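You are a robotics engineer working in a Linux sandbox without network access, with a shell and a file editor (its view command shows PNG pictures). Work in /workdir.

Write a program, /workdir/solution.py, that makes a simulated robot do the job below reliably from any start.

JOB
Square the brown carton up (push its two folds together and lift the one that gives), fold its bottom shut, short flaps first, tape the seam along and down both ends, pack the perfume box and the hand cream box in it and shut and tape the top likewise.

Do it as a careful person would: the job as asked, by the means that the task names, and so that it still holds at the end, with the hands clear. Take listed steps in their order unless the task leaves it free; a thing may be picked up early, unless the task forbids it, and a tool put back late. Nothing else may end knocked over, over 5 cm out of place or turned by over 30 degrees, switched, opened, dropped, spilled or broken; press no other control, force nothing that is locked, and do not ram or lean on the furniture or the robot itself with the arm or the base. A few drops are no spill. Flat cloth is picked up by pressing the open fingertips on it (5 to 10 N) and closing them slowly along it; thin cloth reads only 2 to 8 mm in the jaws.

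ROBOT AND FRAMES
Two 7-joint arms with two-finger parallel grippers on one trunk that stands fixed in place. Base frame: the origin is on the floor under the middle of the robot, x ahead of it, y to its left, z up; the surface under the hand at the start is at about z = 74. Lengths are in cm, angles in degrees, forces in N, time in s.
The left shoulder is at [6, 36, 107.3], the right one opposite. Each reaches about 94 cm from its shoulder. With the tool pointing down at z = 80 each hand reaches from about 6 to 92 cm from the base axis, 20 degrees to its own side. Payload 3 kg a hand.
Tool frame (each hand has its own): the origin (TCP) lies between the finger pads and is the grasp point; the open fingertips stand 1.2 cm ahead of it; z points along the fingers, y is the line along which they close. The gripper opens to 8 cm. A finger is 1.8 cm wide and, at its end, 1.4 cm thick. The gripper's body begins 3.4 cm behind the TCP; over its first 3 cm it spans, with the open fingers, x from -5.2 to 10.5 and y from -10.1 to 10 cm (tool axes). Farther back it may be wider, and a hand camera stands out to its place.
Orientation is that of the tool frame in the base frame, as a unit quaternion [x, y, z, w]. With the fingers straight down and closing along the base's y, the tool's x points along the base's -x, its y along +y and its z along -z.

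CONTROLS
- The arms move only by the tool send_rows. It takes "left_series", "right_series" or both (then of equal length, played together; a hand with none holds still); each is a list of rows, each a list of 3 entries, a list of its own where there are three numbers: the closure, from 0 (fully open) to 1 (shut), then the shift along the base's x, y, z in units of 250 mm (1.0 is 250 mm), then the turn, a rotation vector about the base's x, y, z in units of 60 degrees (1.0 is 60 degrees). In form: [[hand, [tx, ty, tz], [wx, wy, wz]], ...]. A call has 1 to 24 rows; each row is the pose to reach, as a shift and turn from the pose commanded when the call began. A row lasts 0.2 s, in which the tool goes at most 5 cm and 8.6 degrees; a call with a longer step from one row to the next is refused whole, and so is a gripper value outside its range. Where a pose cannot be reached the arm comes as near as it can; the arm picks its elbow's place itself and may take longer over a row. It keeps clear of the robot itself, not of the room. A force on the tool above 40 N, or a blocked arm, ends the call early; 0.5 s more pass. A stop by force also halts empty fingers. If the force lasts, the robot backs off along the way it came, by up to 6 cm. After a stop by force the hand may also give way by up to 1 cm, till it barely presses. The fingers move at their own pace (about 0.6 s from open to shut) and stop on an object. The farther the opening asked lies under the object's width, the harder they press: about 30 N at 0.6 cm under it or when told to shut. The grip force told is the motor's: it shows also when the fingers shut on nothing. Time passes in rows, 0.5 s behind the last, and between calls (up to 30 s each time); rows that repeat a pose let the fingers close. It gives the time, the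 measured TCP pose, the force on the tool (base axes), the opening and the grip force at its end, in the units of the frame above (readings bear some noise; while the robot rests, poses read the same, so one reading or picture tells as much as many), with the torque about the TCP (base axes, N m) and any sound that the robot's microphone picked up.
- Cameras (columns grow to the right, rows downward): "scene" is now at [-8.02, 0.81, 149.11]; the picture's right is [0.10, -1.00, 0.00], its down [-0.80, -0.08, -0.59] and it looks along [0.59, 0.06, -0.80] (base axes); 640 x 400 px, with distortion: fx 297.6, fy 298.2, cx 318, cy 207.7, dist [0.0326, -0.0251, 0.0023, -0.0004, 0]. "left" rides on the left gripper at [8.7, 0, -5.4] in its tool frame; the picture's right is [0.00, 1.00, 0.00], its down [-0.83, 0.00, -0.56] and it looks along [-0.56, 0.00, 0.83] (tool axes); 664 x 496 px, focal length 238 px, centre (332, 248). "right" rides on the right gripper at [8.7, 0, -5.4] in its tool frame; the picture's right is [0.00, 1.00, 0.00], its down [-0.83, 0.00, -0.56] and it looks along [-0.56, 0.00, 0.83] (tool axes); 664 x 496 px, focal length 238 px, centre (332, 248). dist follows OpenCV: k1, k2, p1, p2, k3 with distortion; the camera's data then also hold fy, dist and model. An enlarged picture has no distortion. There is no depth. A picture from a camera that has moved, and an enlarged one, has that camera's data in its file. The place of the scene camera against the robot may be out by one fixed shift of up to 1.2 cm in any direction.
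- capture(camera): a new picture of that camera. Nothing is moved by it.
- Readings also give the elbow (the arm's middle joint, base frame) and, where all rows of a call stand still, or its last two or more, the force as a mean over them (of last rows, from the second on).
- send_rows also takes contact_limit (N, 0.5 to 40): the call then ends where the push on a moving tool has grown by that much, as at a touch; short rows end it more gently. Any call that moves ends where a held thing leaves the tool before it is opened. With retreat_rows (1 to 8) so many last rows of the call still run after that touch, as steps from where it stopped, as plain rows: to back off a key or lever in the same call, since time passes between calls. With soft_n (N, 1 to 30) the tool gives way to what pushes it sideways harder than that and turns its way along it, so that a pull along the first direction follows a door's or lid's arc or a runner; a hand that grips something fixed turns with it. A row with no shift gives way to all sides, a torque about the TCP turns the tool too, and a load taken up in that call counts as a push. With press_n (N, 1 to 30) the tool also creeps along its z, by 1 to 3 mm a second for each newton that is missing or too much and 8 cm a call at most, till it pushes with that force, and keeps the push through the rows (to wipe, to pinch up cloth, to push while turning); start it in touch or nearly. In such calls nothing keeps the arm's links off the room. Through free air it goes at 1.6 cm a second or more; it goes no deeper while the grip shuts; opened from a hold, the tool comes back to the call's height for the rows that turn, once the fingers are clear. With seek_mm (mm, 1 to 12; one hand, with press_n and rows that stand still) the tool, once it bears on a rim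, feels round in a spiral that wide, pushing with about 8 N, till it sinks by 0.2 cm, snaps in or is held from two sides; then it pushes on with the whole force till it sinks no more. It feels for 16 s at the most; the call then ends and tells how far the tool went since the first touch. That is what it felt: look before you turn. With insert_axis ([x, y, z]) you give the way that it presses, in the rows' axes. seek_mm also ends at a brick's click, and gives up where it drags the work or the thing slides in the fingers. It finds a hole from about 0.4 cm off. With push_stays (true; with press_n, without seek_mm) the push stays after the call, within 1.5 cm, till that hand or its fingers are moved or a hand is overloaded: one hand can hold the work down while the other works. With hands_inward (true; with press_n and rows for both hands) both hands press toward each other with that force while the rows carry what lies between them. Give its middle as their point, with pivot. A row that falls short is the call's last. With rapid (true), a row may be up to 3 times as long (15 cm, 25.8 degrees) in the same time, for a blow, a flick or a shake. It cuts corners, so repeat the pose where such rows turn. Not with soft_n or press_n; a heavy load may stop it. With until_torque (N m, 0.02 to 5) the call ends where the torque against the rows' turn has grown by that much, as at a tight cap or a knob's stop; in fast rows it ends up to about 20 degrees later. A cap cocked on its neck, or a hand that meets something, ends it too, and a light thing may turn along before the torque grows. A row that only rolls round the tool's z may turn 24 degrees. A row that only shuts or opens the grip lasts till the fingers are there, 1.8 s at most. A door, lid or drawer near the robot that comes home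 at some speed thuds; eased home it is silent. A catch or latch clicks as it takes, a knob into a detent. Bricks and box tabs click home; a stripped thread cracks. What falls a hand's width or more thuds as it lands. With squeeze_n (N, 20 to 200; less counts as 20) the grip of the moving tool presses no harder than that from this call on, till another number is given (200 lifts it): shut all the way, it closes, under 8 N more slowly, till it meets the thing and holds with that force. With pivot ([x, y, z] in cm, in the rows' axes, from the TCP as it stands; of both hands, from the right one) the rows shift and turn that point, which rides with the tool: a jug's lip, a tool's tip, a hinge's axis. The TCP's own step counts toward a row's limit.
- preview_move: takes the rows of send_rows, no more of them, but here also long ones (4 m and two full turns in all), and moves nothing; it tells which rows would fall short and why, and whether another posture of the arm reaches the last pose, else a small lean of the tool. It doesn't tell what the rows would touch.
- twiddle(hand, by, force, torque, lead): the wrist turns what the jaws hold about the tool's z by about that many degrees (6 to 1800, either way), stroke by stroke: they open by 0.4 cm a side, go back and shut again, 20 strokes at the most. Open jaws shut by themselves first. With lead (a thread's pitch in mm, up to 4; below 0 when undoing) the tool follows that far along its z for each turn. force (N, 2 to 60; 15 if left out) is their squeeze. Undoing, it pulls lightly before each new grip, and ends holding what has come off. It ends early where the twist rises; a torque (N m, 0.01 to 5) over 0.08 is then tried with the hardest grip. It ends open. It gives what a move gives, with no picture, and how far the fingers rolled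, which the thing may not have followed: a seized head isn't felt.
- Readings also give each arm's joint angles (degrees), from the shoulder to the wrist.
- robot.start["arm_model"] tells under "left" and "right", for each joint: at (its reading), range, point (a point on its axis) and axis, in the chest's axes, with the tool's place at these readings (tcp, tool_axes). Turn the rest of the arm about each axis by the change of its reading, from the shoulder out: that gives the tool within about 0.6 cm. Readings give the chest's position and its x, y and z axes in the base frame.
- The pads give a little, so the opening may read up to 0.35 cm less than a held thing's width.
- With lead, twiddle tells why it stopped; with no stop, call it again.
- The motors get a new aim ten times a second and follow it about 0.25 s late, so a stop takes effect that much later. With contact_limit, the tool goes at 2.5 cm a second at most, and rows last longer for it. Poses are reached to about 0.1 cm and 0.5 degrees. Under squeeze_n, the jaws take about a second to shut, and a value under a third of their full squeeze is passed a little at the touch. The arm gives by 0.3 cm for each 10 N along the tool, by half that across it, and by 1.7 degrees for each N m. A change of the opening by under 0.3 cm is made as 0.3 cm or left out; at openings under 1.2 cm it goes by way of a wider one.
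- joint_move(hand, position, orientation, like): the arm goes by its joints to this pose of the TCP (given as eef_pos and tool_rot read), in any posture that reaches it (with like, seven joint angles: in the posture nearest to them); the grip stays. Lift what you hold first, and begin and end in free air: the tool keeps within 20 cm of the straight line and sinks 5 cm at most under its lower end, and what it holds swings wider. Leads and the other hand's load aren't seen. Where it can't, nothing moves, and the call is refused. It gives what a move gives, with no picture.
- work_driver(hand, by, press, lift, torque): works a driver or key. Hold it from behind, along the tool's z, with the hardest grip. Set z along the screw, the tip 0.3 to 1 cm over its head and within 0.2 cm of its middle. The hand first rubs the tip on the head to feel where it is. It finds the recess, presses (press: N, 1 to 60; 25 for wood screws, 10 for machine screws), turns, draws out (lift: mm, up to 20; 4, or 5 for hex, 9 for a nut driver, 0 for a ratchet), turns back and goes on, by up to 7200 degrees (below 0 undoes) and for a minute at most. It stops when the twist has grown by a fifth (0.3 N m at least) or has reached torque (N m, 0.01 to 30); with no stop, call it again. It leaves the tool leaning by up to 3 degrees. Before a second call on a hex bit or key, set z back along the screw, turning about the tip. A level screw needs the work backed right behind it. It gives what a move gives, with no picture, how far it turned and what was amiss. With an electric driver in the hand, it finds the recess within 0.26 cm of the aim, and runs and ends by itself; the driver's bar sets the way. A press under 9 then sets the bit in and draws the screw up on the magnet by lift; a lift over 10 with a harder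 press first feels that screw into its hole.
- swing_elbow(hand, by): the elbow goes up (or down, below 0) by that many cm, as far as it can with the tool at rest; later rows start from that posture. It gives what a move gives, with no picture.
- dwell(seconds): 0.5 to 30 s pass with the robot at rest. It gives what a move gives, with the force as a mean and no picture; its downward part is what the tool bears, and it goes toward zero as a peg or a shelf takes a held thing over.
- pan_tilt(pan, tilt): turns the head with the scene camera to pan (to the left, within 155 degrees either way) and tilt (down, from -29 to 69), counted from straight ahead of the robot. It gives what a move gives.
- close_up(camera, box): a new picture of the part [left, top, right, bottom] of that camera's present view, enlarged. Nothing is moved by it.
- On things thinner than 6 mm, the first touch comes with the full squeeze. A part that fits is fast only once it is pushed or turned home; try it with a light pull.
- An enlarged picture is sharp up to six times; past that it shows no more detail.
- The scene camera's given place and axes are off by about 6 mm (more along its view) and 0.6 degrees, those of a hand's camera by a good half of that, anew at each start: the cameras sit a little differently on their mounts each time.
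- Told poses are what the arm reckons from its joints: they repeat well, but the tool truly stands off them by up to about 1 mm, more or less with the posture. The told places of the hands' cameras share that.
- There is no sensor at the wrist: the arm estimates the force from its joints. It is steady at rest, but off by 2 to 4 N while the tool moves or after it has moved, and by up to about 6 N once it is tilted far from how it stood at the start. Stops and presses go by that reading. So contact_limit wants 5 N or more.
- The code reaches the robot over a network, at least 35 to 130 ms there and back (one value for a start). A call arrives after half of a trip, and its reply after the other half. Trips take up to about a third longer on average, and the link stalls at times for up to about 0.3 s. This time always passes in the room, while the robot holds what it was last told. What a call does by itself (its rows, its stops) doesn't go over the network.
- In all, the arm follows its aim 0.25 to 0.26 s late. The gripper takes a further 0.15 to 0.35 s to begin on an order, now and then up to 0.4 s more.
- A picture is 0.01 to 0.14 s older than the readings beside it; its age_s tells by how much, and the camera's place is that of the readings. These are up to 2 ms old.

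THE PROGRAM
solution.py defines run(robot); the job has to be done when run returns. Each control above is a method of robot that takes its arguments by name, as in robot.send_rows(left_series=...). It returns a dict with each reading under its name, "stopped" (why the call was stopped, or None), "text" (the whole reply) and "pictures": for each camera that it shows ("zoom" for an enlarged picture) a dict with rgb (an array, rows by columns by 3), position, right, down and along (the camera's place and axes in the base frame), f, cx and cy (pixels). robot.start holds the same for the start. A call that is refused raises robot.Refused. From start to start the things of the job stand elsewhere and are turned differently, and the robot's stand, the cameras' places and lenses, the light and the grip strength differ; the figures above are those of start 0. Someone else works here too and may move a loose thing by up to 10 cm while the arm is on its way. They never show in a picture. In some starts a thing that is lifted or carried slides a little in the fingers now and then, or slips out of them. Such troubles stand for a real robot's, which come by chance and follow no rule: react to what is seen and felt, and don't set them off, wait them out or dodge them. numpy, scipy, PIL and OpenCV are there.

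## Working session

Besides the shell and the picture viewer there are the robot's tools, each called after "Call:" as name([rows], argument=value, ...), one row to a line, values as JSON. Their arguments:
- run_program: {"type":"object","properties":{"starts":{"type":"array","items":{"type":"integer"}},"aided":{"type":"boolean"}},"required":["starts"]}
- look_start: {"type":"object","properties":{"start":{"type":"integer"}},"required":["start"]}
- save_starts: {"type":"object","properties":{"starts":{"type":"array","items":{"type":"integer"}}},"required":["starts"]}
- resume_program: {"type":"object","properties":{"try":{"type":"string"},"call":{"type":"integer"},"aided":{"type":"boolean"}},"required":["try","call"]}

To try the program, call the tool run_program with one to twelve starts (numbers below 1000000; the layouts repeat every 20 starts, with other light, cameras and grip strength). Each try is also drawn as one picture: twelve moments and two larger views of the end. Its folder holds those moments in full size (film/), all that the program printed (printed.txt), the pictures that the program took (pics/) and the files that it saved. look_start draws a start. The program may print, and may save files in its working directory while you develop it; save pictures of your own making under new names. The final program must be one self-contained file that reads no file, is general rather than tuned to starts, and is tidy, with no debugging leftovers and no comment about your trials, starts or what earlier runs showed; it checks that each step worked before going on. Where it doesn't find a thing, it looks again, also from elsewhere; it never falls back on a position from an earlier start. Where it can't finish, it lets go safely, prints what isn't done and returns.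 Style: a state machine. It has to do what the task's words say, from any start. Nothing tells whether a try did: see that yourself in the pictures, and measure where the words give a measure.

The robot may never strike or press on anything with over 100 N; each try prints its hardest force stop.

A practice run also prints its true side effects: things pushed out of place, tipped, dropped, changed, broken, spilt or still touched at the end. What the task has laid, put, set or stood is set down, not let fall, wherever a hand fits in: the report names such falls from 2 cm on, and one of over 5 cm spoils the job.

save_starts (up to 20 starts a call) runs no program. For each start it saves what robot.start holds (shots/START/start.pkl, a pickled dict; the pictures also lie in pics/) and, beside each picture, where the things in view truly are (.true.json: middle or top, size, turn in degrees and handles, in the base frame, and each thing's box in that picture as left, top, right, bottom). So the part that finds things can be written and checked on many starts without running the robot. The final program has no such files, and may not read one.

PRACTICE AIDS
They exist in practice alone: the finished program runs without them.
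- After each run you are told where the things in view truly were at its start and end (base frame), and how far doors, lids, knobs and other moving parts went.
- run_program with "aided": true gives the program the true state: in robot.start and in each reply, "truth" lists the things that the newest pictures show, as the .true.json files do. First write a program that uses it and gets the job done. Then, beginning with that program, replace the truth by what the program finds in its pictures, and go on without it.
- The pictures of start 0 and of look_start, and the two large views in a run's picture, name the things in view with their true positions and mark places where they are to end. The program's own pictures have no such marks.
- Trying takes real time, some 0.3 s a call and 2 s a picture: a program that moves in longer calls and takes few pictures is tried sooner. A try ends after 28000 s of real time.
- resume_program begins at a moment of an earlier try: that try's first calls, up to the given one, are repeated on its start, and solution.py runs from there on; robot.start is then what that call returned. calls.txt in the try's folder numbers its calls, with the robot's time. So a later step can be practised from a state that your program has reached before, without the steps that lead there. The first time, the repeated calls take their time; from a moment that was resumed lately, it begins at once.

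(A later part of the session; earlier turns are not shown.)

```bash
cd /workdir && cat dev/src/40_job.py | sed -n 420,620p; cat dev/src/dev_tail.py; cat dev/drop_lab.py; cat dev/mk.sh
```

```text
            arms.move('right', way, step=1.5, hold=1)
        return self.put_down

    def slide(self, hand, poses, closure):
        """Press the fingertips on a thing and lead it through these poses."""
        arms = self.arms
        arms.closure[hand] = closure
        arms.move(hand, [poses[0].at_height(106), poses[0].up(12)])
        arms.ease(hand, [poses[0].up(2)])
        if not arms.touch(hand, -Z, 4, step=0.1):
            raise Trouble('the %s fingers found nothing to press on' % hand)
        sunk = poses[0].p[2] - arms.aim[hand].p[2]
        arms.move(hand, [pose.up(-sunk) for pose in poses], step=1.2, hold=1, press_n=11)

    # ---- packing

    def open_top(self):
        """Turn the carton to the left arm and bend its long flaps outward to make room for the hand."""
        self.swivel_by_flaps(self.station)
        self.expect(self.carton, long=SPREAD)
        self.on_long_flaps([(0, 2), (0, 2, 11)])
        self.on_long_flaps([(0, 1.2, 11), (0, 1.2, 5.5)], face=-1)
        self.on_long_flaps([(angle, 0, 5.5) for angle in np.linspace(0, -95, 17)], face=-1, hold=5)
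        self.on_long_flaps([(angle, 0.2, 5.5) for angle in np.linspace(-95, -35, 5)] + [(-20, 0, 12)], face=-1)
        return self.inspect

    @property
    def next_box(self):
        """The next box to pack, its spot across the middle of the carton, and the height of what it will lie on."""
        floor = CARD + sum(GOODS[name][2] for name in self.packed)
        return list(GOODS)[len(self.packed)], self.carton.moved(yaw=-270), floor

    def pack(self):
        """Lay the next box across the middle of the carton, where the short flaps sweep past it."""
        arms, name = self.arms, self.next_box[0]
        box = self.eyes.box(name, self.solids).facing(75)
        room = self.room.round_carton(self.carton, self.stage, name, *self.packed)
        if room.clearance(box.at()[None]) > 0 > room.clearance(gripping_points(name, box)):
            return self.clear_box(room, name, box)
        arms.swing('left', box_pose(name, box).at_height(101), [8.0, 12.0, 8.0, 115.0, -5.0, 55.0, box.yaw - 165])
        arms.move('left', [box_pose(name, box).up(9)])
        self.box_home = box_pose(name, self.eyes.from_hands(['left'], name, box_model(name), box))
        self.lift_box(name, self.box_home)
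        self.carry_box(box_pose(*self.next_box))
        return self.check_box

    def clear_box(self, room, name, box):
        """Slide a box that has fallen beside the tray to where the hand can grip it."""
        around = np.arange(-18, 19, 3)
        xs = [x for x in box.x + around if room.edge + 11 < x < 75]
        goal = room.roomiest(gripping_points(name, Spot(0, 0, box.yaw)), box, xs, box.y + around, 4)
        model = box_model(name, 0)
        self.slide(*room.stroke(room.route(model, box, Spot(*goal, box.yaw)), GOODS[name] * Z), 1.0)
        return self.inspect

    def lift_box(self, name, pose):
        arms, (_, width, height) = self.arms, GOODS[name]
        opened = arms.closure['left'] = 1 - (width + 2.4) / 8
        arms.ease('left', [pose.up(6), pose])
        arms.grip('left', 1.0, squeeze_n=20)
        if not height - 0.5 < arms.opening('left') < width + 0.5:
            arms.grip('left', opened)
            raise Trouble('the fingers missed the ' + name)
        self.box_is = 'lifted'
        arms.move('left', [pose.up(2.4)], step=1)

    def carry_box(self, goal):
        arms = self.arms
        arms.move('left', [arms.aim['left'].at_height(99), goal.at_height(99)])
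        arms.sync()
        arms.move('left', [goal.at_height(96), goal.up(2.4)], step=1.5)
        self.release_box(goal)

    def release_box(self, goal):
        arms = self.arms
        arms.touch('left', -Z, arms.aim['left'].p[2] - TABLE - 2, step=0.12)
        if arms.holds('left'):
            self.box_is = 'set down'
        arms.grip('left', 1 - (arms.opening('left') + 2.4) / 8)
        arms.move('left', [goal.at_height(97)], step=2)

    def check_box(self):
        """Look into the carton. A box that has fallen in is set down anew if the hand fits round it."""
        name, place, floor = self.next_box
        goal, model = box_pose(name, place, floor), box_model(name, floor)
        self.arms.move('left', [goal.at_height(97)])
        view = self.eyes.take('left')
        inside = placed([block(np.arange(-10, 11), np.arange(-6, 7), [3.5])], self.carton)[0]
        if view.share(name, inside) < 0.03:
            self.box_is = 'outside'
            return self.inspect
        box = self.box_is == 'lifted' and self.eyes.near([view], name, model, place)
        if box and box.near(place, 2.5, 15):
            self.box_is = 'fallen in'
            self.lift_box(name, goal)
            self.release_box(goal)
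            return self.check_box
        self.packed, self.box_is = self.packed + [name], 'outside'
        self.done.add('pack the ' + name)
        return self.inspect

    # ---- when a step fails

    def let_go(self):
        """Draw the empty hands back, and put whatever is held where it came from."""
        arms = self.arms
        arms.sync()
        empty = [hand for hand in HANDS if not arms.holds(hand)]
        with suppress(Trouble):
            arms.play({hand: [arms.aim[hand].by(-4 * arms.aim[hand].R[:, 2])] for hand in empty}, step=1)
        if arms.holds('right'):
            if arms.aim['left'].p[1] < 15:
                self.release_flaps()
            self.roller.withdraw()
            self.lay_gun_down()
        if arms.holds('left'):
            self.carry_box(self.box_home)
        arms.park()

    def recover(self):
        self.let_go()
        return self.inspect if self.room else self.survey

    def put_down(self):
        """Set down right under the hand what could not be brought back."""
        for hand in filter(self.arms.holds, HANDS):
            with suppress(Trouble):
                self.arms.touch(hand, -Z, 40, step=0.2)
            self.arms.grip(hand, 0.2)
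        return self.recover

    def give_up(self):
        for attempt in (self.let_go, self.put_down, self.arms.park):
            with suppress(Trouble):
                attempt()
        return self.report

    def report(self):
        missing = [part for part in self.PARTS if part not in self.done] + ['put the tape gun back'] * self.gun_away
        print('Not done: ' + ', '.join(missing) if missing else 'The carton is packed and taped.')


def run(robot):
    Job(robot).run()


import pickle, traceback, time, os
LOG=open('log.txt','w',buffering=1)
def log(*a): LOG.write(' '.join(map(str,a))+'\n')
def f1(v): return '['+' '.join('%.1f'%x for x in v)+']' if v is not None else 'None'
def true_carton(T,stance):
    P=lambda n:T.get('brown carton'+n)
    if stance=='flat':
        t=P('') or P(' inside')
        if t is None: return None
        c=np.array(t['centre']) if 'centre' in t else np.array(t['top'])+4.3*heading(t['yaw']+90)
        return Spot(c[0],c[1],t['yaw']).moved(7.5)
    pairs=[(P(' left wall'),P(' right wall'),0),(P(''),P(' back wall'),90)]
    if stance=='lying' and P(''): return Spot(*P('')['centre'][:2],P('')['yaw'])
    if stance=='on end': pairs=pairs[1:]
    for a,b,o in pairs:
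        if a and b:
            a,b=np.array(a['centre']),np.array(b['centre']); return Spot(*((a+b)/2)[:2],yaw_of(b-a)+o)
class Proxy:
    def __init__(s,robot): s.r=robot; s.n=0; s.start=robot.start; s.Refused=robot.Refused; s.T={}; s.A={}; s.last=robot.start; s.ext=[0,0]; s.npic=0; s.state=''
    def __getattr__(s,k):
        def f(**a):
            s.n+=1; r=getattr(s.r,k)(**a)
            if 'left_elbow' in r: s.last=r; s.ext=[max(s.ext[0],r['left_elbow'][1]),min(s.ext[1],r['right_elbow'][1])]
            if k in('send_rows','joint_move') and (r['right_elbow'][1]>-18 or r['left_elbow'][1]<10 or max(r[x+'_joint angles'][3] for x in HANDS)>167 or 'other arm' in r['text']): log('   POSTURE #%d %s'%(s.n,s.state),' '.join('%s J%s E%s'%(x[0],[round(v) for v in r[x+'_joint angles']],[round(v) for v in r[x+'_elbow']]) for x in HANDS).replace(', ',','),'other arm' in r['text'])
            if k in('capture','close_up'):
                s.T={t['name']:t for t in r.get('truth',[])}; s.A=s.T if k=='close_up' else {**s.A,**s.T}
                for c,p in r['pictures'].items():
                    s.npic+=1; p=dict(p); p['png']=cv2.imencode('.png',p.pop('rgb'))[1]; pickle.dump(dict(pic=p,truth=s.T,call=s.n),open('%03d_%s_%s.pkl'%(s.n,s.state,c),'wb'))
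            if k in('send_rows','dwell') and max(np.linalg.norm(r[x+'_wrist_force']) for x in HANDS)>globals().get('FMIN',17): log('   FORCE #%d %s'%(s.n,s.state),' '.join('%s %.0f %s'%(x[0],np.linalg.norm(r[x+'_wrist_force']),f1(r[x+'_wrist_force'])) for x in HANDS))
            odd=[l for l in r['text'].split('\n') if re.search('lean|touch|rub|brush|met |struck|hit ',l) and 'stopped' not in l]
            if odd: log('   LEAN #%d %s'%(s.n,s.state),odd,' '.join('%s %s'%(x[0],f1(r[x+'_eef_pos'])) for x in HANDS))
            h=[l for l in r['text'].split('\n') if 'heard' in l and ('thud' in l or 'snap' in l or 'rip' not in l)]
            if h or (r.get('stopped') and 'as much as' not in r['stopped']): log('   #%d'%s.n,k,h,r.get('stopped'))
            return r
        return f
def note(a,tag):
    log('   %s'%tag,' | '.join('%s %s e%s F%s w%.2f g%.0f J%s'%(h[0],f1(a.pose(h).p),f1(a.pose(h).p-a.aim[h].p),f1(a.reply[h+'_wrist_force']),a.opening(h),a.reply[h+'_gripper_force'],[round(x) for x in a.reply[h+'_joint angles']]) for h in HANDS).replace(', ',','))
def spy(owner,name,show):
    old=getattr(owner,name) if not isinstance(owner,dict) else owner[name]
    def new(*a,**k):
        t=time.process_time(); r=old(*a,**k); log('   ',name,show(r,*a,**k),'(%.1fs)'%(time.process_time()-t)); return r
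    owner.__setitem__(name,new) if isinstance(owner,dict) else setattr(owner,name,new)
NAMES={'gun':'red tape gun'}
def truth_of(px,name,stance='flat',like=None):
    if name=='carton': t=true_carton(px.A,stance) if stance!='flat' else true_carton(px.T,stance)
    else: t=px.T.get(NAMES.get(name,name)); t=t and Spot(*t['centre'][:2],t['yaw'])
    if not t or like is None: return ''
    t=t.facing(like.yaw); d=like.at()-t.at(); return 'err(al %.2f ac %.2f yaw %.1f)'%(d@like.along,d@like.across,like.yaw-t.yaw)
def angles(px): return ' '.join(sorted(''.join(w[0] if w!='back' else 'K' for w in n.split()[2:])+'=%.0f'%t['now'] for n,t in px.A.items() if 'now' in t and abs(t['now'])>1.5))
RESUME=None
def run(robot):
    px=Proxy(robot); job=Job(px); state=job.survey; G=globals()
    spy(Eyes,'from_hands',lambda r,s,h,n,m,g:'%s %s guess %s %s'%(n,f1(r),f1(g),truth_of(px,n,like=r)))
    spy(Eyes,'survey',lambda r,s:'edge %.1f leaflet %s goods %s gun %s flat %s shift %s %s'%(r[0],f1(r[1]),[f1(v) for v in r[2].values()],f1(r[3]),f1(r[4]),f1(s.shift),truth_of(px,'carton',like=r[4])))
    spy(Eyes,'carton',lambda r,s,e:'%s %s planned %s %s %s'%(tuple(r.kind),f1(r.spot),f1(e[r.kind]),truth_of(px,'carton',r.kind.stance,r.spot),angles(px)))
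    old_best=Eyes.best
    def best(s,views,colour,models,guesses,slack=1.0):
        r=old_best(s,views,colour,models,guesses,slack)
        if colour=='carton' and len(models)>1 and r:
            m=Match(views,colour); v={k:m.merit(placed(models[k],m.fit(models[k],guesses[k]))) for k in models if guesses[k]}
            log('    jury',{'%s/%d/%d'%k:round(100*x/max(v.values()),1) for k,x in v.items()})
        return r
    Eyes.best=best
    old_acc=Match.accepts
    def accepts(s,solids,slack):
        f=s.faults(solids); r=old_acc(s,solids,slack)
        if max(f[0]/.5,f[1]/.14/slack,f[2]/.4/slack)>.8 and f[0]<.8: log('    MARGIN #%d'%px.n,r,'%.2f %.2f %.2f slack %.1f'%(*f,slack))
        return r
    Match.accepts=accepts
    spy(Eyes,'gun',lambda r,s,*a:'%s %s TRUE %s'%(r.kind,f1(r.spot),(lambda t:t and '%s yaw %s tilt %s h %s'%(t['centre'],t['yaw'],t['tilt'],t['handles']))(px.A.get('red tape gun'))))
    spy(Room,'route',lambda r,*a:'%d: '%len(r)+' '.join('%.0f,%.0f,%.0f'%tuple(x) for x in r[::3]+r[-1:])); spy(Room,'stroke',lambda r,*a:'%s %d cam %.0f..%.0f lean %.0f'%(r[0],len(r[1]),yaw_of(r[1][0].R[:,0]),yaw_of(r[1][-1].R[:,0]),-math.degrees(math.asin(r[1][0].R[2,0]))))
    spy(Eyes,'box',lambda r,s,n,*a:'%s %s'%(f1(r),truth_of(px,n,like=r)))
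    spy(G,'gun_slide',lambda r,*a:'%.2f'%r); spy(Eyes,'calibrate',lambda r,s,*a:f1(s.shift))
    spy(G,'wall_angle',lambda r,*a:'%.0f %s'%(r[0],f1(r[1]))); spy(G,'short_flap_angles',lambda r,*a:f1(r)); spy(View,'share',lambda r,*a:'%.2f'%r)
    spy(Roller,'roll',lambda r,s,*w,**k:'%s lag %.2f dz %.2f F%s w%.2f g%.0f slide %.2f %s'%(f1(w[-1]),s.lag(),(s.arms.pose('right').p-s.arms.aim['right'].p)[2],f1(s.arms.reply['right_wrist_force']),s.arms.opening('right'),s.arms.reply['right_gripper_force'],s.slide,s.arms.reply['text'].count('rip,')+s.arms.reply['text'].count(': rip')))
    spy(Arms,'touch',lambda r,s,h,*a,**k:'%s %s z %.2f w%.2f'%(r,h,s.pose(h).p[2],s.opening(h)))
    if RESUME:
        d=pickle.load(open(RESUME,'rb')); px.n=d.pop('n'); state=getattr(job,d.pop('state')); job.arms.closure=d.pop('closure'); e=d.pop('eyes')
        job.eyes.tints,job.eyes.shift,job.eyes.top=e[:3]; job.eyes.overview=View.__new__(View); job.eyes.overview.__dict__.update(e[3])
        edge,ob=d.pop('room'); ob=ob if isinstance(ob,dict) else {'tray':ob[:1],'perfume box':ob[1:2],'hand cream box':ob[2:3],'gun':ob[3:6],'leaflet':ob[6:]}; job.room=Room(edge,{k:[Obstacle(Spot(*o[0]),*o[1:]) for o in v] for k,v in ob.items()})
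        job.station,job.carton,job.gun_home=(Spot(*d[k]) for k in('station','carton','gun_home')); job.taping_spot=taping_spot(job.station,job.room.things['leaflet'][0].spot.moved(-8) if job.room.things['leaflet'] else None); job.stage=Stage(*d['stage']); job.expected={Stage(*k):Spot(*v) for k,v in d['expected'].items()}
        job.gun_away,job.packed,job.done=d['gun_away'],list(d['packed']),d['done']; job.box_is=d.get('box',('outside',))[0]; job.roller=Roller(job.arms,job.carton,job.top) if job.stage.stance in MIDDLE_HEIGHT else None
        if 'prepare' in G: state=prepare(job,state) or state
    N0=px.n
    try:
        while state:
            px.state=state.__name__; log('STATE #%d t=%.0f'%(px.n,px.last['time']),px.state,'elbows %.0f %.0f'%tuple(px.ext)); px.ext=[0,0]
            if job.room and px.state!='check_tape':
                o=job.eyes.overview.__dict__
                pickle.dump(dict(n=px.n,state=px.state,closure=job.arms.closure,eyes=(job.eyes.tints,job.eyes.shift,job.eyes.top,{k:o[k] for k in('position','axes','focal','centre')}),room=(job.room.edge,{k:[(tuple(o[0]),)+tuple(o[1:]) for o in v] for k,v in job.room.things.items()}),station=tuple(job.station),carton=tuple(job.carton),gun_home=tuple(job.gun_home),stage=tuple(job.stage),expected={tuple(k):tuple(v) for k,v in job.expected.items()},gun_away=job.gun_away,packed=job.packed,box=(job.box_is,),done=job.done),open('S%d_%s.st'%(px.n,px.state),'wb'))
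            if px.state in G.get('UNTIL',()) and px.n>N0: break
            state=job.step(state)
            if state==job.recover:
                note(job.arms,'TROUBLE'); log(job.arms.reply['text'][:400])
                if G.get('STOP'): break
    except Exception as e:
        log(traceback.format_exc()); print('CRASH in',px.state,repr(e)[:300])

import random
LAB_DROPS=globals().get('LAB_DROPS',6)
def prepare(job,state):
    rnd=random.Random(globals().get('SEED',1)); a=job.arms; count=[0]
    job.VISITS=dict.fromkeys(['inspect','recover','take_gun','tape','fetch_gun','set_carton','put_down'],200)
    def tape():
        if count[0]>=LAB_DROPS: return None
        count[0]+=1; job.expect(job.carton,long=90); r=job.roller; c=job.carton; start=a.aim['right']
        b=lambda al,k:r.pose(r.FAR-al,85-job.top,100).by(k*c.across); cut=r.pose(r.NEAR+2.5,-5.5,125); p=cut.by(12*c.across)
        kind=rnd.choice(globals().get('KINDS',['raise','raise','way','way','back'])); u=rnd.random()
        ways={'raise':gun_raising(job.gun_home)[::-1][:12],'way':[start,b(-1.5,15),b(0,12.5),b(1.6,10.5),b(2.5,0)],'back':[start,start.up(2.5),p.by(4*(c.across-c.along)),p,cut]}[kind]
        k=u*(len(ways)-1); a.move('right',ways[1:int(k)+1]+[Leg('right',ways[int(k)],ways[int(k)+1]).pose(k%1)])
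        log('DROP',count[0],kind,'%.2f'%u,f1(a.aim['right'].p)); a.closure['right']=0.0
        with suppress(Trouble): a.move('right',[a.aim['right']],hold=3)
        raise Trouble('lab drop')
    tape.__name__='tape'; job.tape=tape
    def step(state,old=job.step):
        r=old(state)
        if r==job.recover and 'lab drop' not in LAST[0]:
            FAILS[0]+=1; log('  WHY',LAST[0])
            if FAILS[0]>globals().get('MAXFAIL',4): return None
        return r
    job.step=step
LAST=['']; FAILS=[0]
def print(*a): LAST[0]=' '.join(map(str,a))
_gun=Eyes.gun
def gun_zoomed(s,*a):
    r=_gun(s,*a)
    if r.kind: s.take('scene',np.vstack(placed(gun_model(r.kind),r.spot))[::9])
    return r
Eyes.gun=gun_zoomed
#!/bin/bash
# mk.sh RUN_start STATEFILE LAB "python settings"
{ echo "RESUME='/workdir/runs/$1/$2.st'"; echo "$4"; [ -n "$3" ] && cat /workdir/dev/$3.py; } > /workdir/dev/x.py; bash /workdir/dev/build.sh /workdir/dev/x.py
```

```bash
cd /workdir && cat dev/src/30_poses.py
```

```text
# ---------------------------------------------------------------- where the hands go

FOLD_YAW = 245.0        # the carton's direction while its short flaps are folded and while it is packed
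FOLD_GAP = 1.3          # how far outside the flat carton's folds the fingers come down


def drag_pose(hand, middle, line_yaw, height):
    """Shut fingers on the flat carton, on either side of a middle point, cameras outward."""
    outward = line_yaw + (180 if hand == 'left' else 0)
    p = middle + heading(outward) * 10
    to_shoulder = np.append(SHOULDER[hand][:2] - p[:2], 0)
    R = tool(outward, yaw_of(to_shoulder), float(np.clip(3 * (np.linalg.norm(to_shoulder) - 75), 10, 20)))
    return Pose(np.array([p[0], p[1], TABLE + height]) - R[:, 2] * TIP, R)


def fold_pose(hand, flat, place, lean):
    """The inner edge of the shut fingertips at a place in one of the flat carton's folds."""
    R = tool(flat.yaw - 180, flat.yaw + (180 if hand == 'left' else 0), lean)
    return Pose(place - R @ [PAD * SIDE[hand], 0, TIP], R)


def fold_slide(angle):
    """How far the carton is slid to the right as it opens, so that the hands stay apart."""
    return np.interp(angle, [40, 42, 46, 72], [0, 0.3, 1, 11])


def fold_place(flat, angle):
    """Where the right fold is when the short walls stand at this angle."""
    arc = heading(angle) * WIDTH
    return flat.at(LENGTH - FLAT_HALF + arc[0] + fold_slide(angle), 0, TABLE + CARD + arc[1])


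def opening_pose(hand, flat, angle, bite):
    """A hand on its fold of the opening carton, pushed in by bite."""
    if hand == 'right':
        return fold_pose(hand, flat, fold_place(flat, angle) - bite * flat.along, 6)
    place = flat.at(fold_slide(angle) + bite - FLAT_HALF, 0, TABLE + np.interp(angle, [40, 44], [0.35, 1.1]))
    return fold_pose(hand, flat, place, np.interp(angle, [50, 62, 84], [6, 12, 28]))


class Tumble(namedtuple('Tumble', 'half near far half_height side height roll dip')):
    """A quarter turn of the carton, pinched between both hands; its near face goes up.

    half: half the distance between the pinched walls. near, far, half_height: the carton's outline
    round its middle, seen along the pinch. side, height: where the fingers touch, toward the robot
    and up from the middle. roll, dip: how the hands are turned at first and how far they point down.
    """
    CLOSURE = 0.625

    def pose(self, hand, start, end, share, gap, lift):
        """start and end are spots whose yaw points from the left hand to the right one."""
        spot = start.toward(end, share)
        axis, near = spot.along, -spot.across
        tip = turn(axis, -90 * share)
        foot = min((tip @ (near * a + Z * b))[2] for a in (self.near, -self.far)
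                   for b in (-self.half_height[0], self.half_height[1]))
        outward = spot.yaw + (180 if hand == 'left' else 0)
        R = turn(axis, self.roll) @ tool(outward + 180, outward, 90 - self.dip)
        p = heading(outward) * (self.half + gap) + near * self.side + Z * self.height - R @ [PAD, 0, TIP]
        return Pose(spot.at(z=TABLE - foot + lift) + tip @ p, tip @ R)


STAND_UP = Tumble(HALF_LENGTH + 0.05, OPEN_END, OPEN_END, (HALF_WIDTH, HALF_WIDTH), 1.2, 3.4, 30, 7)
ONTO_END = Tumble(HALF_WIDTH, HALF_LENGTH, HALF_LENGTH, (OPEN_END, SHUT_END), 4.5, 1.5, 30, 10)
ONTO_BOTTOM = Tumble(HALF_WIDTH, OPEN_END, SHUT_END, (HALF_LENGTH, HALF_LENGTH), 4.2, 5.0, 90, 15)


def flap_pose(hinge, outward, angle, radius, gap, R, edges, face=1):
    """Fingertip edges against a flap that leans inward by angle: on its outer face (1) or inner (-1)."""
    c, s = math.cos(math.radians(angle)), math.sin(math.radians(angle))
    along, normal = Z * c - heading(outward) * s, face * (heading(outward) * c + Z * s)
    edges = np.array(edges) @ R.T
    return Pose(hinge + along * (radius - edges.mean(0) @ along)
                + normal * (CARD / 2 + gap - (edges @ normal).min()), R)


def short_flap_pose(hand, spot, middle, angle, gap=0.0, radius=None):
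    """The inner finger of an open hand on a short flap; middle is the height of the walls' middle."""
    outward = spot.yaw + (180 if hand == 'left' else 0)
    hinge = spot.at(SIDE[hand] * (LENGTH + CARD) / 2, 0, middle + SHORT_WALL / 2)
    radius = radius or np.interp(angle, [0, 70, 135], [5.5, 4.5, 3.6])
    edges = [[0, SIDE[hand] * y, TIP] for y in (4.0, 5.4)]
    return flap_pose(hinge, outward, angle, radius, gap, tool(spot.yaw - 90, outward, 15), edges)


def long_flap_pose(hand, spot, middle, angle, gap=0.0, radius=None, face=1):
    """Both fingers of an open hand on a long flap."""
    outward = spot.yaw + 90 * SIDE[hand]
    hinge = spot.at(0, SIDE[hand] * (WIDTH + CARD) / 2, middle + LONG_WALL / 2)
    radius = radius or np.interp(angle, [0, 90], [5.5, 4.4])
    for lean in range(25 if face > 0 else 15, -1, -1):
        pose = flap_pose(hinge, outward, angle, radius, gap, tool(outward, outward, lean),
                         [[-PAD, 0, TIP], [PAD, 0, TIP]], face)
        if in_reach(hand, pose):
            break
    return pose


def holding_pose(spot, along, z, lean):
    """The open left hand with a finger on each long flap, its lowest edge at z."""
    R = tool(spot.yaw - 25, spot.yaw - 25, lean)
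    p = spot.at(along) - R[:, 2] * TIP
    return Pose(np.array([p[0], p[1], z - (R @ [PAD, 0, TIP])[2]]), R)


def sliding_pose(spot, point, camera, lean):
    """Fingertips on a point of a thing; the point and the camera's yaw are given in the thing's frame."""
    R = tool(spot.yaw + camera, spot.yaw + camera, lean)
    return Pose(spot.at(*point[:2], TABLE + point[2] + PAD * abs(R[2, 0])) - R[:, 2] * TIP, R)


def gun_grip_pose(gun):
    return Pose(gun.at(*GUN_GRIP[:2], TABLE + GUN_HEIGHT / 2), tool(gun.yaw + 180))


def tipped_gun_pose(place, yaw, pitch):
    return Pose(place, turn(Z, yaw) @ turn(Y, pitch) @ tool(180))


def gun_raising(gun):
    """Poses that tip the gun up over its nose, so that the grip never bears it level, and turn the hand about."""
    poses = []
    for share in np.linspace(0, 1, 21):
        rise, run, _ = heading(90 - 80 * share)
        height = (GUN_NOSE - GUN_GRIP[0]) * rise + GUN_HEIGHT / 2 * run + 0.3 + 3 * share ** 3
        yaw = np.interp(share, [0, 0.7], [wrap(gun.yaw), -90])
        poses.append(tipped_gun_pose(gun.at(*GUN_GRIP[:2], TABLE + height), yaw, 80 * share))
    return poses


def gun_lowering(gun, slide):
    """Poses that stand a gun which has slid in the fingers on its nose, and lower it round that."""
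    length, poses = GUN_NOSE - GUN_GRIP[0] + slide, []
    for angle in np.linspace(82, 0, 21):
        run, rise, _ = heading(angle)
        place = gun.at(GUN_NOSE - length * run, GUN_GRIP[1], TABLE + length * rise + GUN_HEIGHT / 2 * run)
        poses.append(tipped_gun_pose(place, gun.yaw, 0.7 * angle))
    return poses


def gun_flipping(gun):
    """Poses that hang a face-down gun from its handle's end, swing it past the vertical and lay it down face up."""
    end = GUN_HANDLE_X[0] + 1.7
    length = GUN_NOSE - end

    def pose(along, height, lean):
        return Pose(gun.at(end + along, -GUN_GRIP[1], TABLE + height), tool(gun.yaw, gun.yaw, lean))
    sinking = [pose((length + 2) * run, length * rise + 3.2 * run, 45 * rise ** 2)
               for run, rise, _ in map(heading, np.linspace(72, 0, 13))]
    return [pose(0, 2.7, 0), pose(9, length + 2.5, -15), pose(9, length + 2.5, 45)] + sinking


def gun_axes(spot, angle):
    """The gun's axes over the seam; angle is that of its nose below the way along the seam."""
    c, s = math.cos(math.radians(angle)), math.sin(math.radians(angle))
    return np.column_stack([c * spot.along - s * Z, -s * spot.along - c * Z, spot.across])


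def roller_pose(spot, along, z, angle):
    """The right hand's pose that puts the gun's roller at this place over the seam."""
    axes = gun_axes(spot, angle)
    return Pose(spot.at(along, 0, z) + axes @ (GUN_GRIP - GUN_ROLLER), axes @ tool(180))


def taping_spot(station, leaflet):
    """Where the gun can follow the seam. The wrist swings out behind the carton, so a near leaflet limits the turn."""
    most = np.interp(leaflet.x - station.x, [25, 27], [200, 205]) if leaflet else 205
    return station._replace(yaw=min(most, np.interp(station.x, [56, 65], [205, 189])))


def roller_place(pose):
    return pose.p + pose.R @ tool(180).T @ (GUN_ROLLER - GUN_GRIP)


def box_pose(name, box, floor=TRAY_FLOOR - TABLE):
    """The left hand on a box's sides, camera toward the box's yaw and tilted up to clear the carton's rim."""
    return Pose(box.at(0.6, 0, TABLE + floor + GOODS[name][2] - 0.8), tool(box.yaw, box.yaw + 180, 18))


# ---------------------------------------------------------------- room on the table

def hand_points():
    fingers = [[x, y, z] for x in (-0.9, 0.9) for y in (-1.6, 0, 1.6) for z in (TIP, -1.5)]
    body = [[x, y, z] for x in (-1.9, 1.9) for y in np.linspace(-10.1, 10.1, 7) for z in (-3.4, -7, -11)]
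    blocks = [[x, y, z] for x in (-5.3, 7.3, 10.8) for y in (-2, 2) for z in (-4.8, -8.5)]
    wrist = [heading(a) * r + Z * z for a in range(0, 360, 45) for r, z in ((4.4, -11), (4.6, -16), (5.6, -21))]
    return np.array(fingers + body + blocks + wrist, float)


HAND_POINTS = hand_points()
Obstacle = namedtuple('Obstacle', 'spot half radius height')


def points_of(poses):
    return np.vstack([HAND_POINTS @ R.T + p for p, R in poses])


def gripping_points(name, box):
    """What the open hand takes up round a box."""
    pose = box_pose(name, box)
    return np.vstack([points_of([pose]), block((-PAD, PAD), (-5.2, 5.2), [TIP]) @ pose.R.T + pose.p])


def forearm_points(hand, pose):
    """The underside of the forearm, which runs level from the wrist when the arm is stretched."""
    wrist = pose.p - WRIST * pose.R[:, 2]
    forearm = Spot(*wrist[:2], yaw_of(SHOULDER[hand] - wrist))
    return np.array([forearm.at(along, across, wrist[2] - depth)
                     for along, depth in ((9, 7), (16, 6), (24, 4)) for across in (-5, 0, 5)])


def outline(spot, half_along, half_across):
    steps = np.linspace(-1, 1, 13)
    rim = [(a, b) for a in steps for b in (-1, 1)] + [(a, b) for a in (-1, 1) for b in steps]
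    return np.array([spot.at(a * half_along, b * half_across) for a, b in rim])


def furnish(leaflet, goods, gun):
    """The obstacles on the table, by name. The tray lies under the middle of the goods."""
    first, second = goods.values()
    tray = Spot((first.x + second.x) / 2, (first.y + second.y) / 2, yaw_of(first.at() - second.at()))
    things = {name: [Obstacle(goods[name], np.array(size[:2]) / 2, 0, TRAY_FLOOR - TABLE + size[2])]
              for name, size in GOODS.items()}
    things['tray'] = [Obstacle(tray, np.array(TRAY_SIZE[:2]) / 2, 0, TRAY_SIZE[2] + 1.5)]
    things['leaflet'] = [Obstacle(leaflet.moved(8), (8, 21), 0, 26)] if leaflet else []
    things['gun'] = [Obstacle(gun.moved(*GUN_ROLL[:2]), (0, 0), GUN_ROLL_RADIUS, GUN_HEIGHT),
                     Obstacle(gun.moved(10.5, -3, -29), (4, 0), 2.2, GUN_HEIGHT),
                     Obstacle(gun.moved(-8.9, GUN_GRIP[1]), (6.4, 0), 1.2, 4.2)]
    return things


class Room(namedtuple('Room', 'edge things')):
    """The table's near edge and what stands on it; tells where there is room to work."""

    def round_carton(self, carton, stage, *without):
        """The room with the carton standing in it, and without the named things."""
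        bounds = [(solid.min(0), solid.max(0)) for solid in carton_model(*stage)]
        parts = [Obstacle(carton.moved(*(low + high)[:2] / 2), (high - low)[:2] / 2, 0, high[2])
                 for low, high in bounds]
        return Room(self.edge, {**self.things, **dict.fromkeys(without, []), 'carton': parts})

    def clearance(self, points):
        """The least distance of these points (..., n, 3) from anything on the table."""
        least = np.inf
        for spot, half, radius, height in itertools.chain(*self.things.values()):
            local = (points - spot.at()) @ np.column_stack([spot.along, spot.across])
            beside = np.linalg.norm(np.maximum(np.abs(local) - half, 0), axis=-1) - radius
            above = points[..., 2] - TABLE - height
            distance = np.where(np.maximum(beside, above) < 0, np.maximum(beside, above),
                                np.hypot(np.maximum(beside, 0), np.maximum(above, 0)))
            least = np.minimum(least, distance.min(-1))
        return least

    def roomiest(self, points, wish, xs, ys, enough=2.5, pull=0.05):
        """The place for points (given round the origin) that has room and lies near the wished one."""
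        grid = np.array([[x, y, 0] for x in xs for y in ys], float)
        room = np.minimum(self.clearance(grid[:, None] + points), enough)
        return grid[np.argmax(room - pull * np.linalg.norm(grid[:, :2] - wish[:2], axis=1)), :2]

    def station(self):
        """Where the carton stands while it is closed, turned over and packed."""
        x = max(55.5, self.edge + 11)
        line = Spot(0, 0, FOLD_YAW)
        poses = [STAND_UP.pose(hand, line, line, 1, gap, 0) for hand in HANDS for gap in (0, 2.5)]
        poses += [short_flap_pose(hand, line, TABLE + SHUT_END, 160) for hand in HANDS]
        poses += [ONTO_BOTTOM.pose(hand, Spot(0, 0, 273), Spot(0, 0, 285), share, gap, 0)
                  for hand in HANDS for share in (0, 1) for gap in (0, 2.5)]
        points = np.vstack([points_of(poses)] + [outline(Spot(0, 0, yaw), HALF_LENGTH + 1, HALF_WIDTH + 1)
                                                 for yaw in (195, 220, 245)])
        return Spot(*self.roomiest(points, (x, -13), [x], np.arange(-15, -8.9)), FOLD_YAW)

    def squaring_points(self, flat):
        tube = flat.moved(fold_slide(90) + 1 - WIDTH / 2)
        poses = [opening_pose(hand, flat, *way) for hand in HANDS for way in ((2, -FOLD_GAP), (84, 0))]
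        poses += [STAND_UP.pose(hand, tube, tube, 0, gap, 0) for hand in HANDS for gap in (0, 3)]
        return np.vstack([points_of(poses), outline(flat, FLAT_HALF, OPEN_END)])

    def squaring_spot(self, station):
        """Where the flat carton should lie so that the hands can open it and pick it up."""
        xs, ys = np.arange(max(self.edge + 9, 43), max(self.edge + 14, 65)), np.arange(-25, -3.9)
        spots = [Spot(*self.roomiest(self.squaring_points(Spot(0, 0, yaw)), station, xs, ys), yaw)
                 for yaw in (250, 260, 270, 280)]
        return max(spots, key=lambda spot: min(self.clearance(self.squaring_points(spot)), 2.5)
                   - 0.05 * spot.distance(station) - 0.02 * abs(spot.yaw - 268))

    def drag_path(self, start, goal):
        """Spots through which the flat carton can be slid and turned to its goal."""
        count = max(2, math.ceil(abs(goal.yaw - start.yaw) / 10))
        path = [start]
        for share in np.arange(count) / count:
            wish = start.toward(goal, share)
            if share == 0 and abs(goal.yaw - start.yaw) < 15:
                continue
            xs = [x for x in np.arange(-8, 8.1) + path[-1].x if self.edge + 9 < x] or [self.edge + 10]
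            points = outline(Spot(0, 0, wish.yaw), FLAT_HALF, OPEN_END)
            path.append(Spot(*self.roomiest(points, wish, xs, np.arange(-8, 8.1) + path[-1].y, 2.0), wish.yaw))
        return path + [goal]

    def route(self, model, start, goal):
        """Spots through which a thing can be slid round the others, found by a wave that spreads from the goal."""
        points, steps = np.vstack([solid[::5] for solid in model]), np.array([3, 3, 15])
        cells = np.stack(np.meshgrid(*(np.arange(-n, n + 1) for n in (15, 21, 16)), indexing='ij'), -1)
        goal = goal.facing(start.yaw, 360)
        spots = cells * steps + goal
        turned = np.array([points @ turn(Z, yaw).T for yaw in spots[0, 0, :, 2]])
        room = self.clearance(turned + (spots * [1, 1, 0] + Z * TABLE)[..., None, :])
        room = np.minimum(room, spots[..., 0] - self.edge - 8)
        toll = 1 + 0.1 * np.linalg.norm(cells, axis=-1) + 3 * np.maximum(3 - room, 0) ** 2
        cost = np.where(cells.any(-1), np.inf, 0)
        for _ in range(50):
            cost = np.minimum(cost, toll + minimum_filter(cost, 3))
        route, cell = [start], np.rint((np.array(start) - goal) / steps)
        while cell.any():
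            around = np.abs(cells - cell).max(-1) <= 1
            if not np.isfinite(cost[around]).any():
                raise Trouble('there is no way back across the table')
            cell = cells[around][cost[around].argmin()]
            route.append(Spot(*(cell * steps + goal)))
        return route if len(route) > 1 else [start, goal]

    def stroke(self, route, point):
        """The hand that can follow a point of a thing farthest along its route, and its poses.

        Where the point is out of reach, the fingers press a little before or behind it.
        """
        def follow(hand, swivel, lean, nearer):
            poses, gaps, camera = [], [], Leg.MIDDLE_YAW[hand] + swivel - route[0].yaw
            for spot in route:
                pose = sliding_pose(spot, point - heading(-route[0].yaw) * nearer, camera, lean)
                gap = self.clearance(np.vstack([points_of([pose]), forearm_points(hand, pose)]))
                if (abs(swivel + spot.yaw - route[0].yaw) > 120 or not in_reach(hand, pose)
                        or pose.p[1] * SIDE[hand] > 14 or gap < 0.5):
                    break
                poses.append(pose)
                gaps.append(min(gap, 3))
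            strain = abs(lean) / 15 + abs(swivel) / 300 + 2 * abs(nearer)
            return len(poses) + (np.mean(gaps or 0) - strain) / 5, hand, poses
        ways = itertools.product(HANDS, range(-120, 121, 15), (0, 12, -12, 20, -20, 28, -28), (0, 2.2, -2.2))
        _, hand, poses = max((follow(*way) for way in ways), key=lambda stroke: stroke[0])
        if len(poses) < 2:
            raise Trouble('neither hand has room there')
        return hand, poses
```

```bash
cd /workdir && cat dev/src/35_eyes.py; cat dev/kin.py
```

```text
# ---------------------------------------------------------------- looking

Sight = namedtuple('Sight', 'kind spot views')


class Eyes:
    """Takes the pictures and finds the things in them."""

    def __init__(self, robot):
        self.robot = robot
        self.head = robot.start['head pan, tilt']
        self.tints, self.shift = {}, np.zeros(3)
        self.overview, self.top = None, True

    def take(self, camera, points=None):
        """A new view; that of the scene camera is enlarged round the points, if any are given."""
        if camera in HANDS:
            view = View(self.robot.capture(camera=camera)['pictures'][camera])
        else:
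            box = SCENE_BOX
            if points is not None:
                pixels = self.overview.pixels(points)[0]
                box = np.r_[np.clip(pixels.min(0) - 40, 0, box[2:] - 80), np.clip(pixels.max(0) + 40, 80, box[2:])]
            picture = self.robot.close_up(camera=camera, box=[int(v) for v in box])['pictures']['zoom']
            view = View(picture, shift=self.shift)
        if camera not in self.tints:
            self.tints[camera] = commonest_tint(view)
        view.tint = self.tints[camera]
        return view

    def lookouts(self, carton):
        """Views of the whole table: from all cameras together, from each alone, and with the head turned."""
        table = PLAN[cv2.erode(self.top.astype(np.uint8), np.ones((7, 19))) > 0][::7]
        views = [self.take(camera).only_on(table, carton) for camera in ('scene',) + HANDS]
        yield views
        yield from ([view] for view in views)
        pan, tilt = self.head
        for aside in (-30, 30):
            self.robot.pan_tilt(pan=pan + aside, tilt=tilt)
            view = self.take('scene').only_on(table, carton)
            self.robot.pan_tilt(pan=pan, tilt=tilt)
            yield [view]

    def survey(self):
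        """The table's near edge and the spots of the leaflet, the goods, the gun and the flat carton."""
        self.tints, self.shift = {}, np.zeros(3)
        self.overview, views = self.take('scene'), [self.take(hand) for hand in HANDS]
        edge, self.top = table_top(self.overview)
        leaflet = leaflet_foot(self.overview, self.top, edge)
        things = {name: (self.box(name), box_model(name)) for name in GOODS}
        things.update(gun=(self.gun().spot, gun_model()), carton=(self.flat(), flat_model()))
        closer = {name: self.near(views, name, model, spot) for name, (spot, model) in things.items()}
        self.calibrate(closer['carton'], things['carton'][0], 3.5)
        spots = {name: closer[name] or Spot(*(spot.at() + self.shift)[:2], spot.yaw)
                 for name, (spot, _) in things.items()}
        gun, flat = spots.pop('gun'), spots.pop('carton')
        return edge + self.shift[0], leaflet, spots, gun, flat

    def best(self, views, colour, models, guesses, slack=1.0):
        """Which of the models matches best, and where; None if none does."""
        match = Match(views, colour)
        spots = {kind: match.fit(model, guesses[kind]) for kind, model in models.items() if guesses[kind]}
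        solids = {kind: placed(models[kind], spot) for kind, spot in spots.items() if self.on_table(spot)}
        kind = max(solids, key=lambda kind: match.merit(solids[kind]), default=None)
        return Sight(kind, spots[kind], views) if solids and match.accepts(solids[kind], slack) else None

    def on_table(self, spot):
        return np.any(self.top & (np.linalg.norm(PLAN - spot.at(), axis=-1) < 1))

    def search(self, name, colour, models, yaws, carton=()):
        """Find a thing anywhere on the table, in any of its models and near any of the yaws."""
        def guesses(views, model):
            """One of the model's two main parts may be all that shows as a patch."""
            height = np.vstack(model)[:, 2].mean()
            middles = [PLAN[patch].mean(0) for view in views for patch in patches(view, colour, height, self.top)]
            return [Spot(*middle[:2], yaw).moved(*-part.mean(0)[:2])
                    for middle in middles for yaw in yaws for part in model[:2]]
        for views in self.lookouts(carton):
            sight = self.best(views, colour, models, {kind: guesses(views, model) for kind, model in models.items()})
            if sight:
                return sight
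        raise Trouble('the %s is nowhere to be seen' % name)

    def near(self, views, colour, model, guess):
        """Where a thing is that was last known at the guess; None if it isn't thereabouts."""
        sight = self.best(views, colour, {0: model}, {0: [guess]}, slack=1.7)
        return sight and sight.spot

    def flat(self):
        """Find the flat carton; its spot points from the short wall on top toward the long one."""
        rough = self.search('carton', 'card', {0: flat_model()}, range(0, 180, 30)).spot
        view = self.take('scene', outline(rough, FLAT_HALF, OPEN_END))
        spot = self.near([view], 'card', flat_model(), rough) or rough
        return max(spot, spot.moved(yaw=180), key=lambda spot: slot_contrast(view, spot))

    def from_hands(self, hands, name, model, guess):
        """Where the hands' cameras see a thing that should be at the guess."""
        spot = self.near([self.take(hand) for hand in hands], name, model, guess)
        if not (spot and spot.near(guess, 6, 25)):
            raise Trouble('the %s is not where it should be' % name)
        return spot

    def calibrate(self, true, seen, doubt):
        """Correct the scene camera's place by a thing whose true place is known, unless they differ too much."""
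        if true and seen and true.near(seen, doubt, 6):
            self.shift = self.shift + true.at() - seen.at()

    def gun(self, carton=()):
        """How far the tape gun is rolled over, and its spot."""
        models = {roll: gun_model(roll) for roll in range(-135, 181, 45)}
        return self.search('tape gun', 'gun', models, range(0, 360, 15), carton)

    def box(self, name, carton=()):
        rough = self.search(name, name, {0: box_model(name)}, range(0, 180, 45), carton).spot
        return self.near([self.take('scene', outline(rough, 1, 1))], name, box_model(name), rough) or rough

    def carton(self, expected):
        """Which of the expected stages the carton is in, and where; each is given with its likely spot."""
        models = {stage: carton_model(*stage) for stage in expected}
        points = np.vstack([np.vstack(placed(models[stage], spot)) for stage, spot in expected.items()])
        views = [self.take('scene', points)] + [self.take(hand) for hand in HANDS]
        guesses = {stage: [spot.moved(yaw=yaw) for yaw in (0, -30, 30)] for stage, spot in expected.items()}
        yaws = [spot.yaw + yaw for spot in expected.values() for yaw in (0, -45, 45)]
        return self.best(views, 'carton', models, guesses) or self.search('carton', 'carton', models, yaws)


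def gun_slide(view, pose):
    """How far the held gun may have slid; from about 2 cm on, the end of its handle shows to the hand's camera."""
    length = GUN_GRIP[0] - GUN_HANDLE_X[0]
    points = block(np.arange(0, length, 0.25), np.arange(-3, 3.1, 0.5), [0.6])
    labels = cv2.connectedComponents(view.mask('handle').astype(np.uint8))[1]
    labels = np.nan_to_num(view.sample(labels, points @ pose.R.T + pose.p)).astype(int)
    between_jaws = labels[(points[:, 0] < 2) & (np.abs(points[:, 1]) < 1)]
    handle = 1 + np.bincount(between_jaws, minlength=2)[1:].argmax()
    return length - points[labels == handle, 0].max(initial=0)


def wall_angle(views, tube):
    """The angle at which the lying carton's short walls stand, and its spot.

    The table shows through the open ends, which makes the outline match 2 degrees too low.
    """
    match = Match(views, 'carton')

    def merit(values):
        return match.merit(placed(tube_model(values[3]), Spot(*values[:3])))
    *spot, angle = max((climb(merit, [*tube, angle], (1, 1, 3, 6), 5) for angle in (15, 50, 90)), key=merit)
    return angle + 2, Spot(*spot)


def short_flap_angles(view, spot, middle):
    """Where the lit side edges of the folded short flaps stand out against the far wall's inside."""
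    angles, found = np.arange(40, 115, 2), []
    for outward in (0, 180):
        def contrast(angle):
            side = (WIDTH / 2 - 0.3) * (1 if outward == 0 else -1)
            edge = placed([flap_points(outward, angle, np.linspace(3, 7, 12), [side], middle)], spot)[0]
            lit, shaded = view.sample(view.light, np.array([edge - 0.5 * spot.across, edge + 0.5 * Z]))
            return np.nanmean(lit - shaded)
        contrasts = np.nan_to_num([contrast(angle) for angle in angles])
        found.append(angles[contrasts >= contrasts.max() - 0.2 * abs(contrasts.max())].mean())
    return found


def by_far_edge(view, spot, top):
    """The shut carton's spot, shifted to where the view shows its lit top ending at the far wall."""
    shifts = np.arange(-1.6, 1.6, 0.05)
    lines = np.array([[spot.at(shift - HALF_LENGTH, across, top) for across in np.linspace(-1.5, 1.5, 13)]
                      for shift in shifts])
    light = np.nan_to_num(view.sample(view.light, lines)).mean(1)
    return spot.moved(shifts[2 + np.argmax(light[4:] - light[:-4])])


def seam_points(spot, top):
    return placed([block(np.linspace(-10, 10, 21), (-0.5, 0, 0.5), [top - TABLE])], spot)[0]


def tail_points(spot, top, end):
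    """Points that the tape must cover on the near (1) or the far (-1) wall."""
    return placed([block([end * HALF_LENGTH], (-0.5, 0, 0.5), top - TABLE - np.linspace(1.3, 5.3, 11))], spot)[0]
import numpy as np, math
from scipy.spatial.transform import Rotation as Rot
def rodr(a,t):
    K=np.array([[0,-a[2],a[1]],[a[2],0,-a[0]],[-a[1],a[0],0]]); return np.eye(3)+math.sin(t)*K+(1-math.cos(t))*K@K
class Arm:
    def __init__(s,start,h):
        m=start['arm_model'][h]; c=np.array(start['chest position'])
        s.q0=np.array(m['at']); s.lim=np.array(m['range']); s.P=np.array(m['point'])+c
        s.A=np.array(m['axis']); s.A/=np.linalg.norm(s.A,axis=1)[:,None]
        s.tcp=np.array(m['tcp'])+c; U,_,V=np.linalg.svd(np.array(m['tool_axes']).T); s.R=U@V
    def fk(s,q):
        R=np.eye(3); t=np.zeros(3); P=[];A=[]
        for i in range(7):
            P.append(R@s.P[i]+t); A.append(R@s.A[i]); Q=rodr(s.A[i],math.radians(q[i]-s.q0[i]))
            t=t+R@(s.P[i]-Q@s.P[i]); R=R@Q
        return R@s.tcp+t,R@s.R,np.array(P),np.array(A)
    def ik(s,p,R,q,rest=None,it=40,pull=0.15):
        q=np.array(q,float); mid=s.lim.mean(1); half=(s.lim[:,1]-s.lim[:,0])/2
        for k in range(it):
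            x,X,P,A=s.fk(q); e=np.r_[(p-x)/20,Rot.from_matrix(R@X.T).as_rotvec()]
            J=np.vstack([np.cross(A,x-P).T/20,A.T]); Ji=J.T@np.linalg.inv(J@J.T+1e-3*np.eye(6))
            n=(q-mid)/half; g=-n**7*0.6
            if rest is not None: g=g+pull*np.radians(rest-q)*np.array([1,.3,1,0,.3,0,0])
            d=Ji@e+((np.eye(7)-Ji@J)@g if k<it-6 else 0); d*=min(1,0.3/max(1e-9,abs(d).max()))
            q=np.clip(q+np.degrees(d),s.lim[:,0],s.lim[:,1])
        x,X,P,A=s.fk(q)
        return q,np.linalg.norm(p-x)+20*Rot.from_matrix(R@X.T).magnitude(),(np.minimum(q-s.lim[:,0],s.lim[:,1]-q)).min()
```

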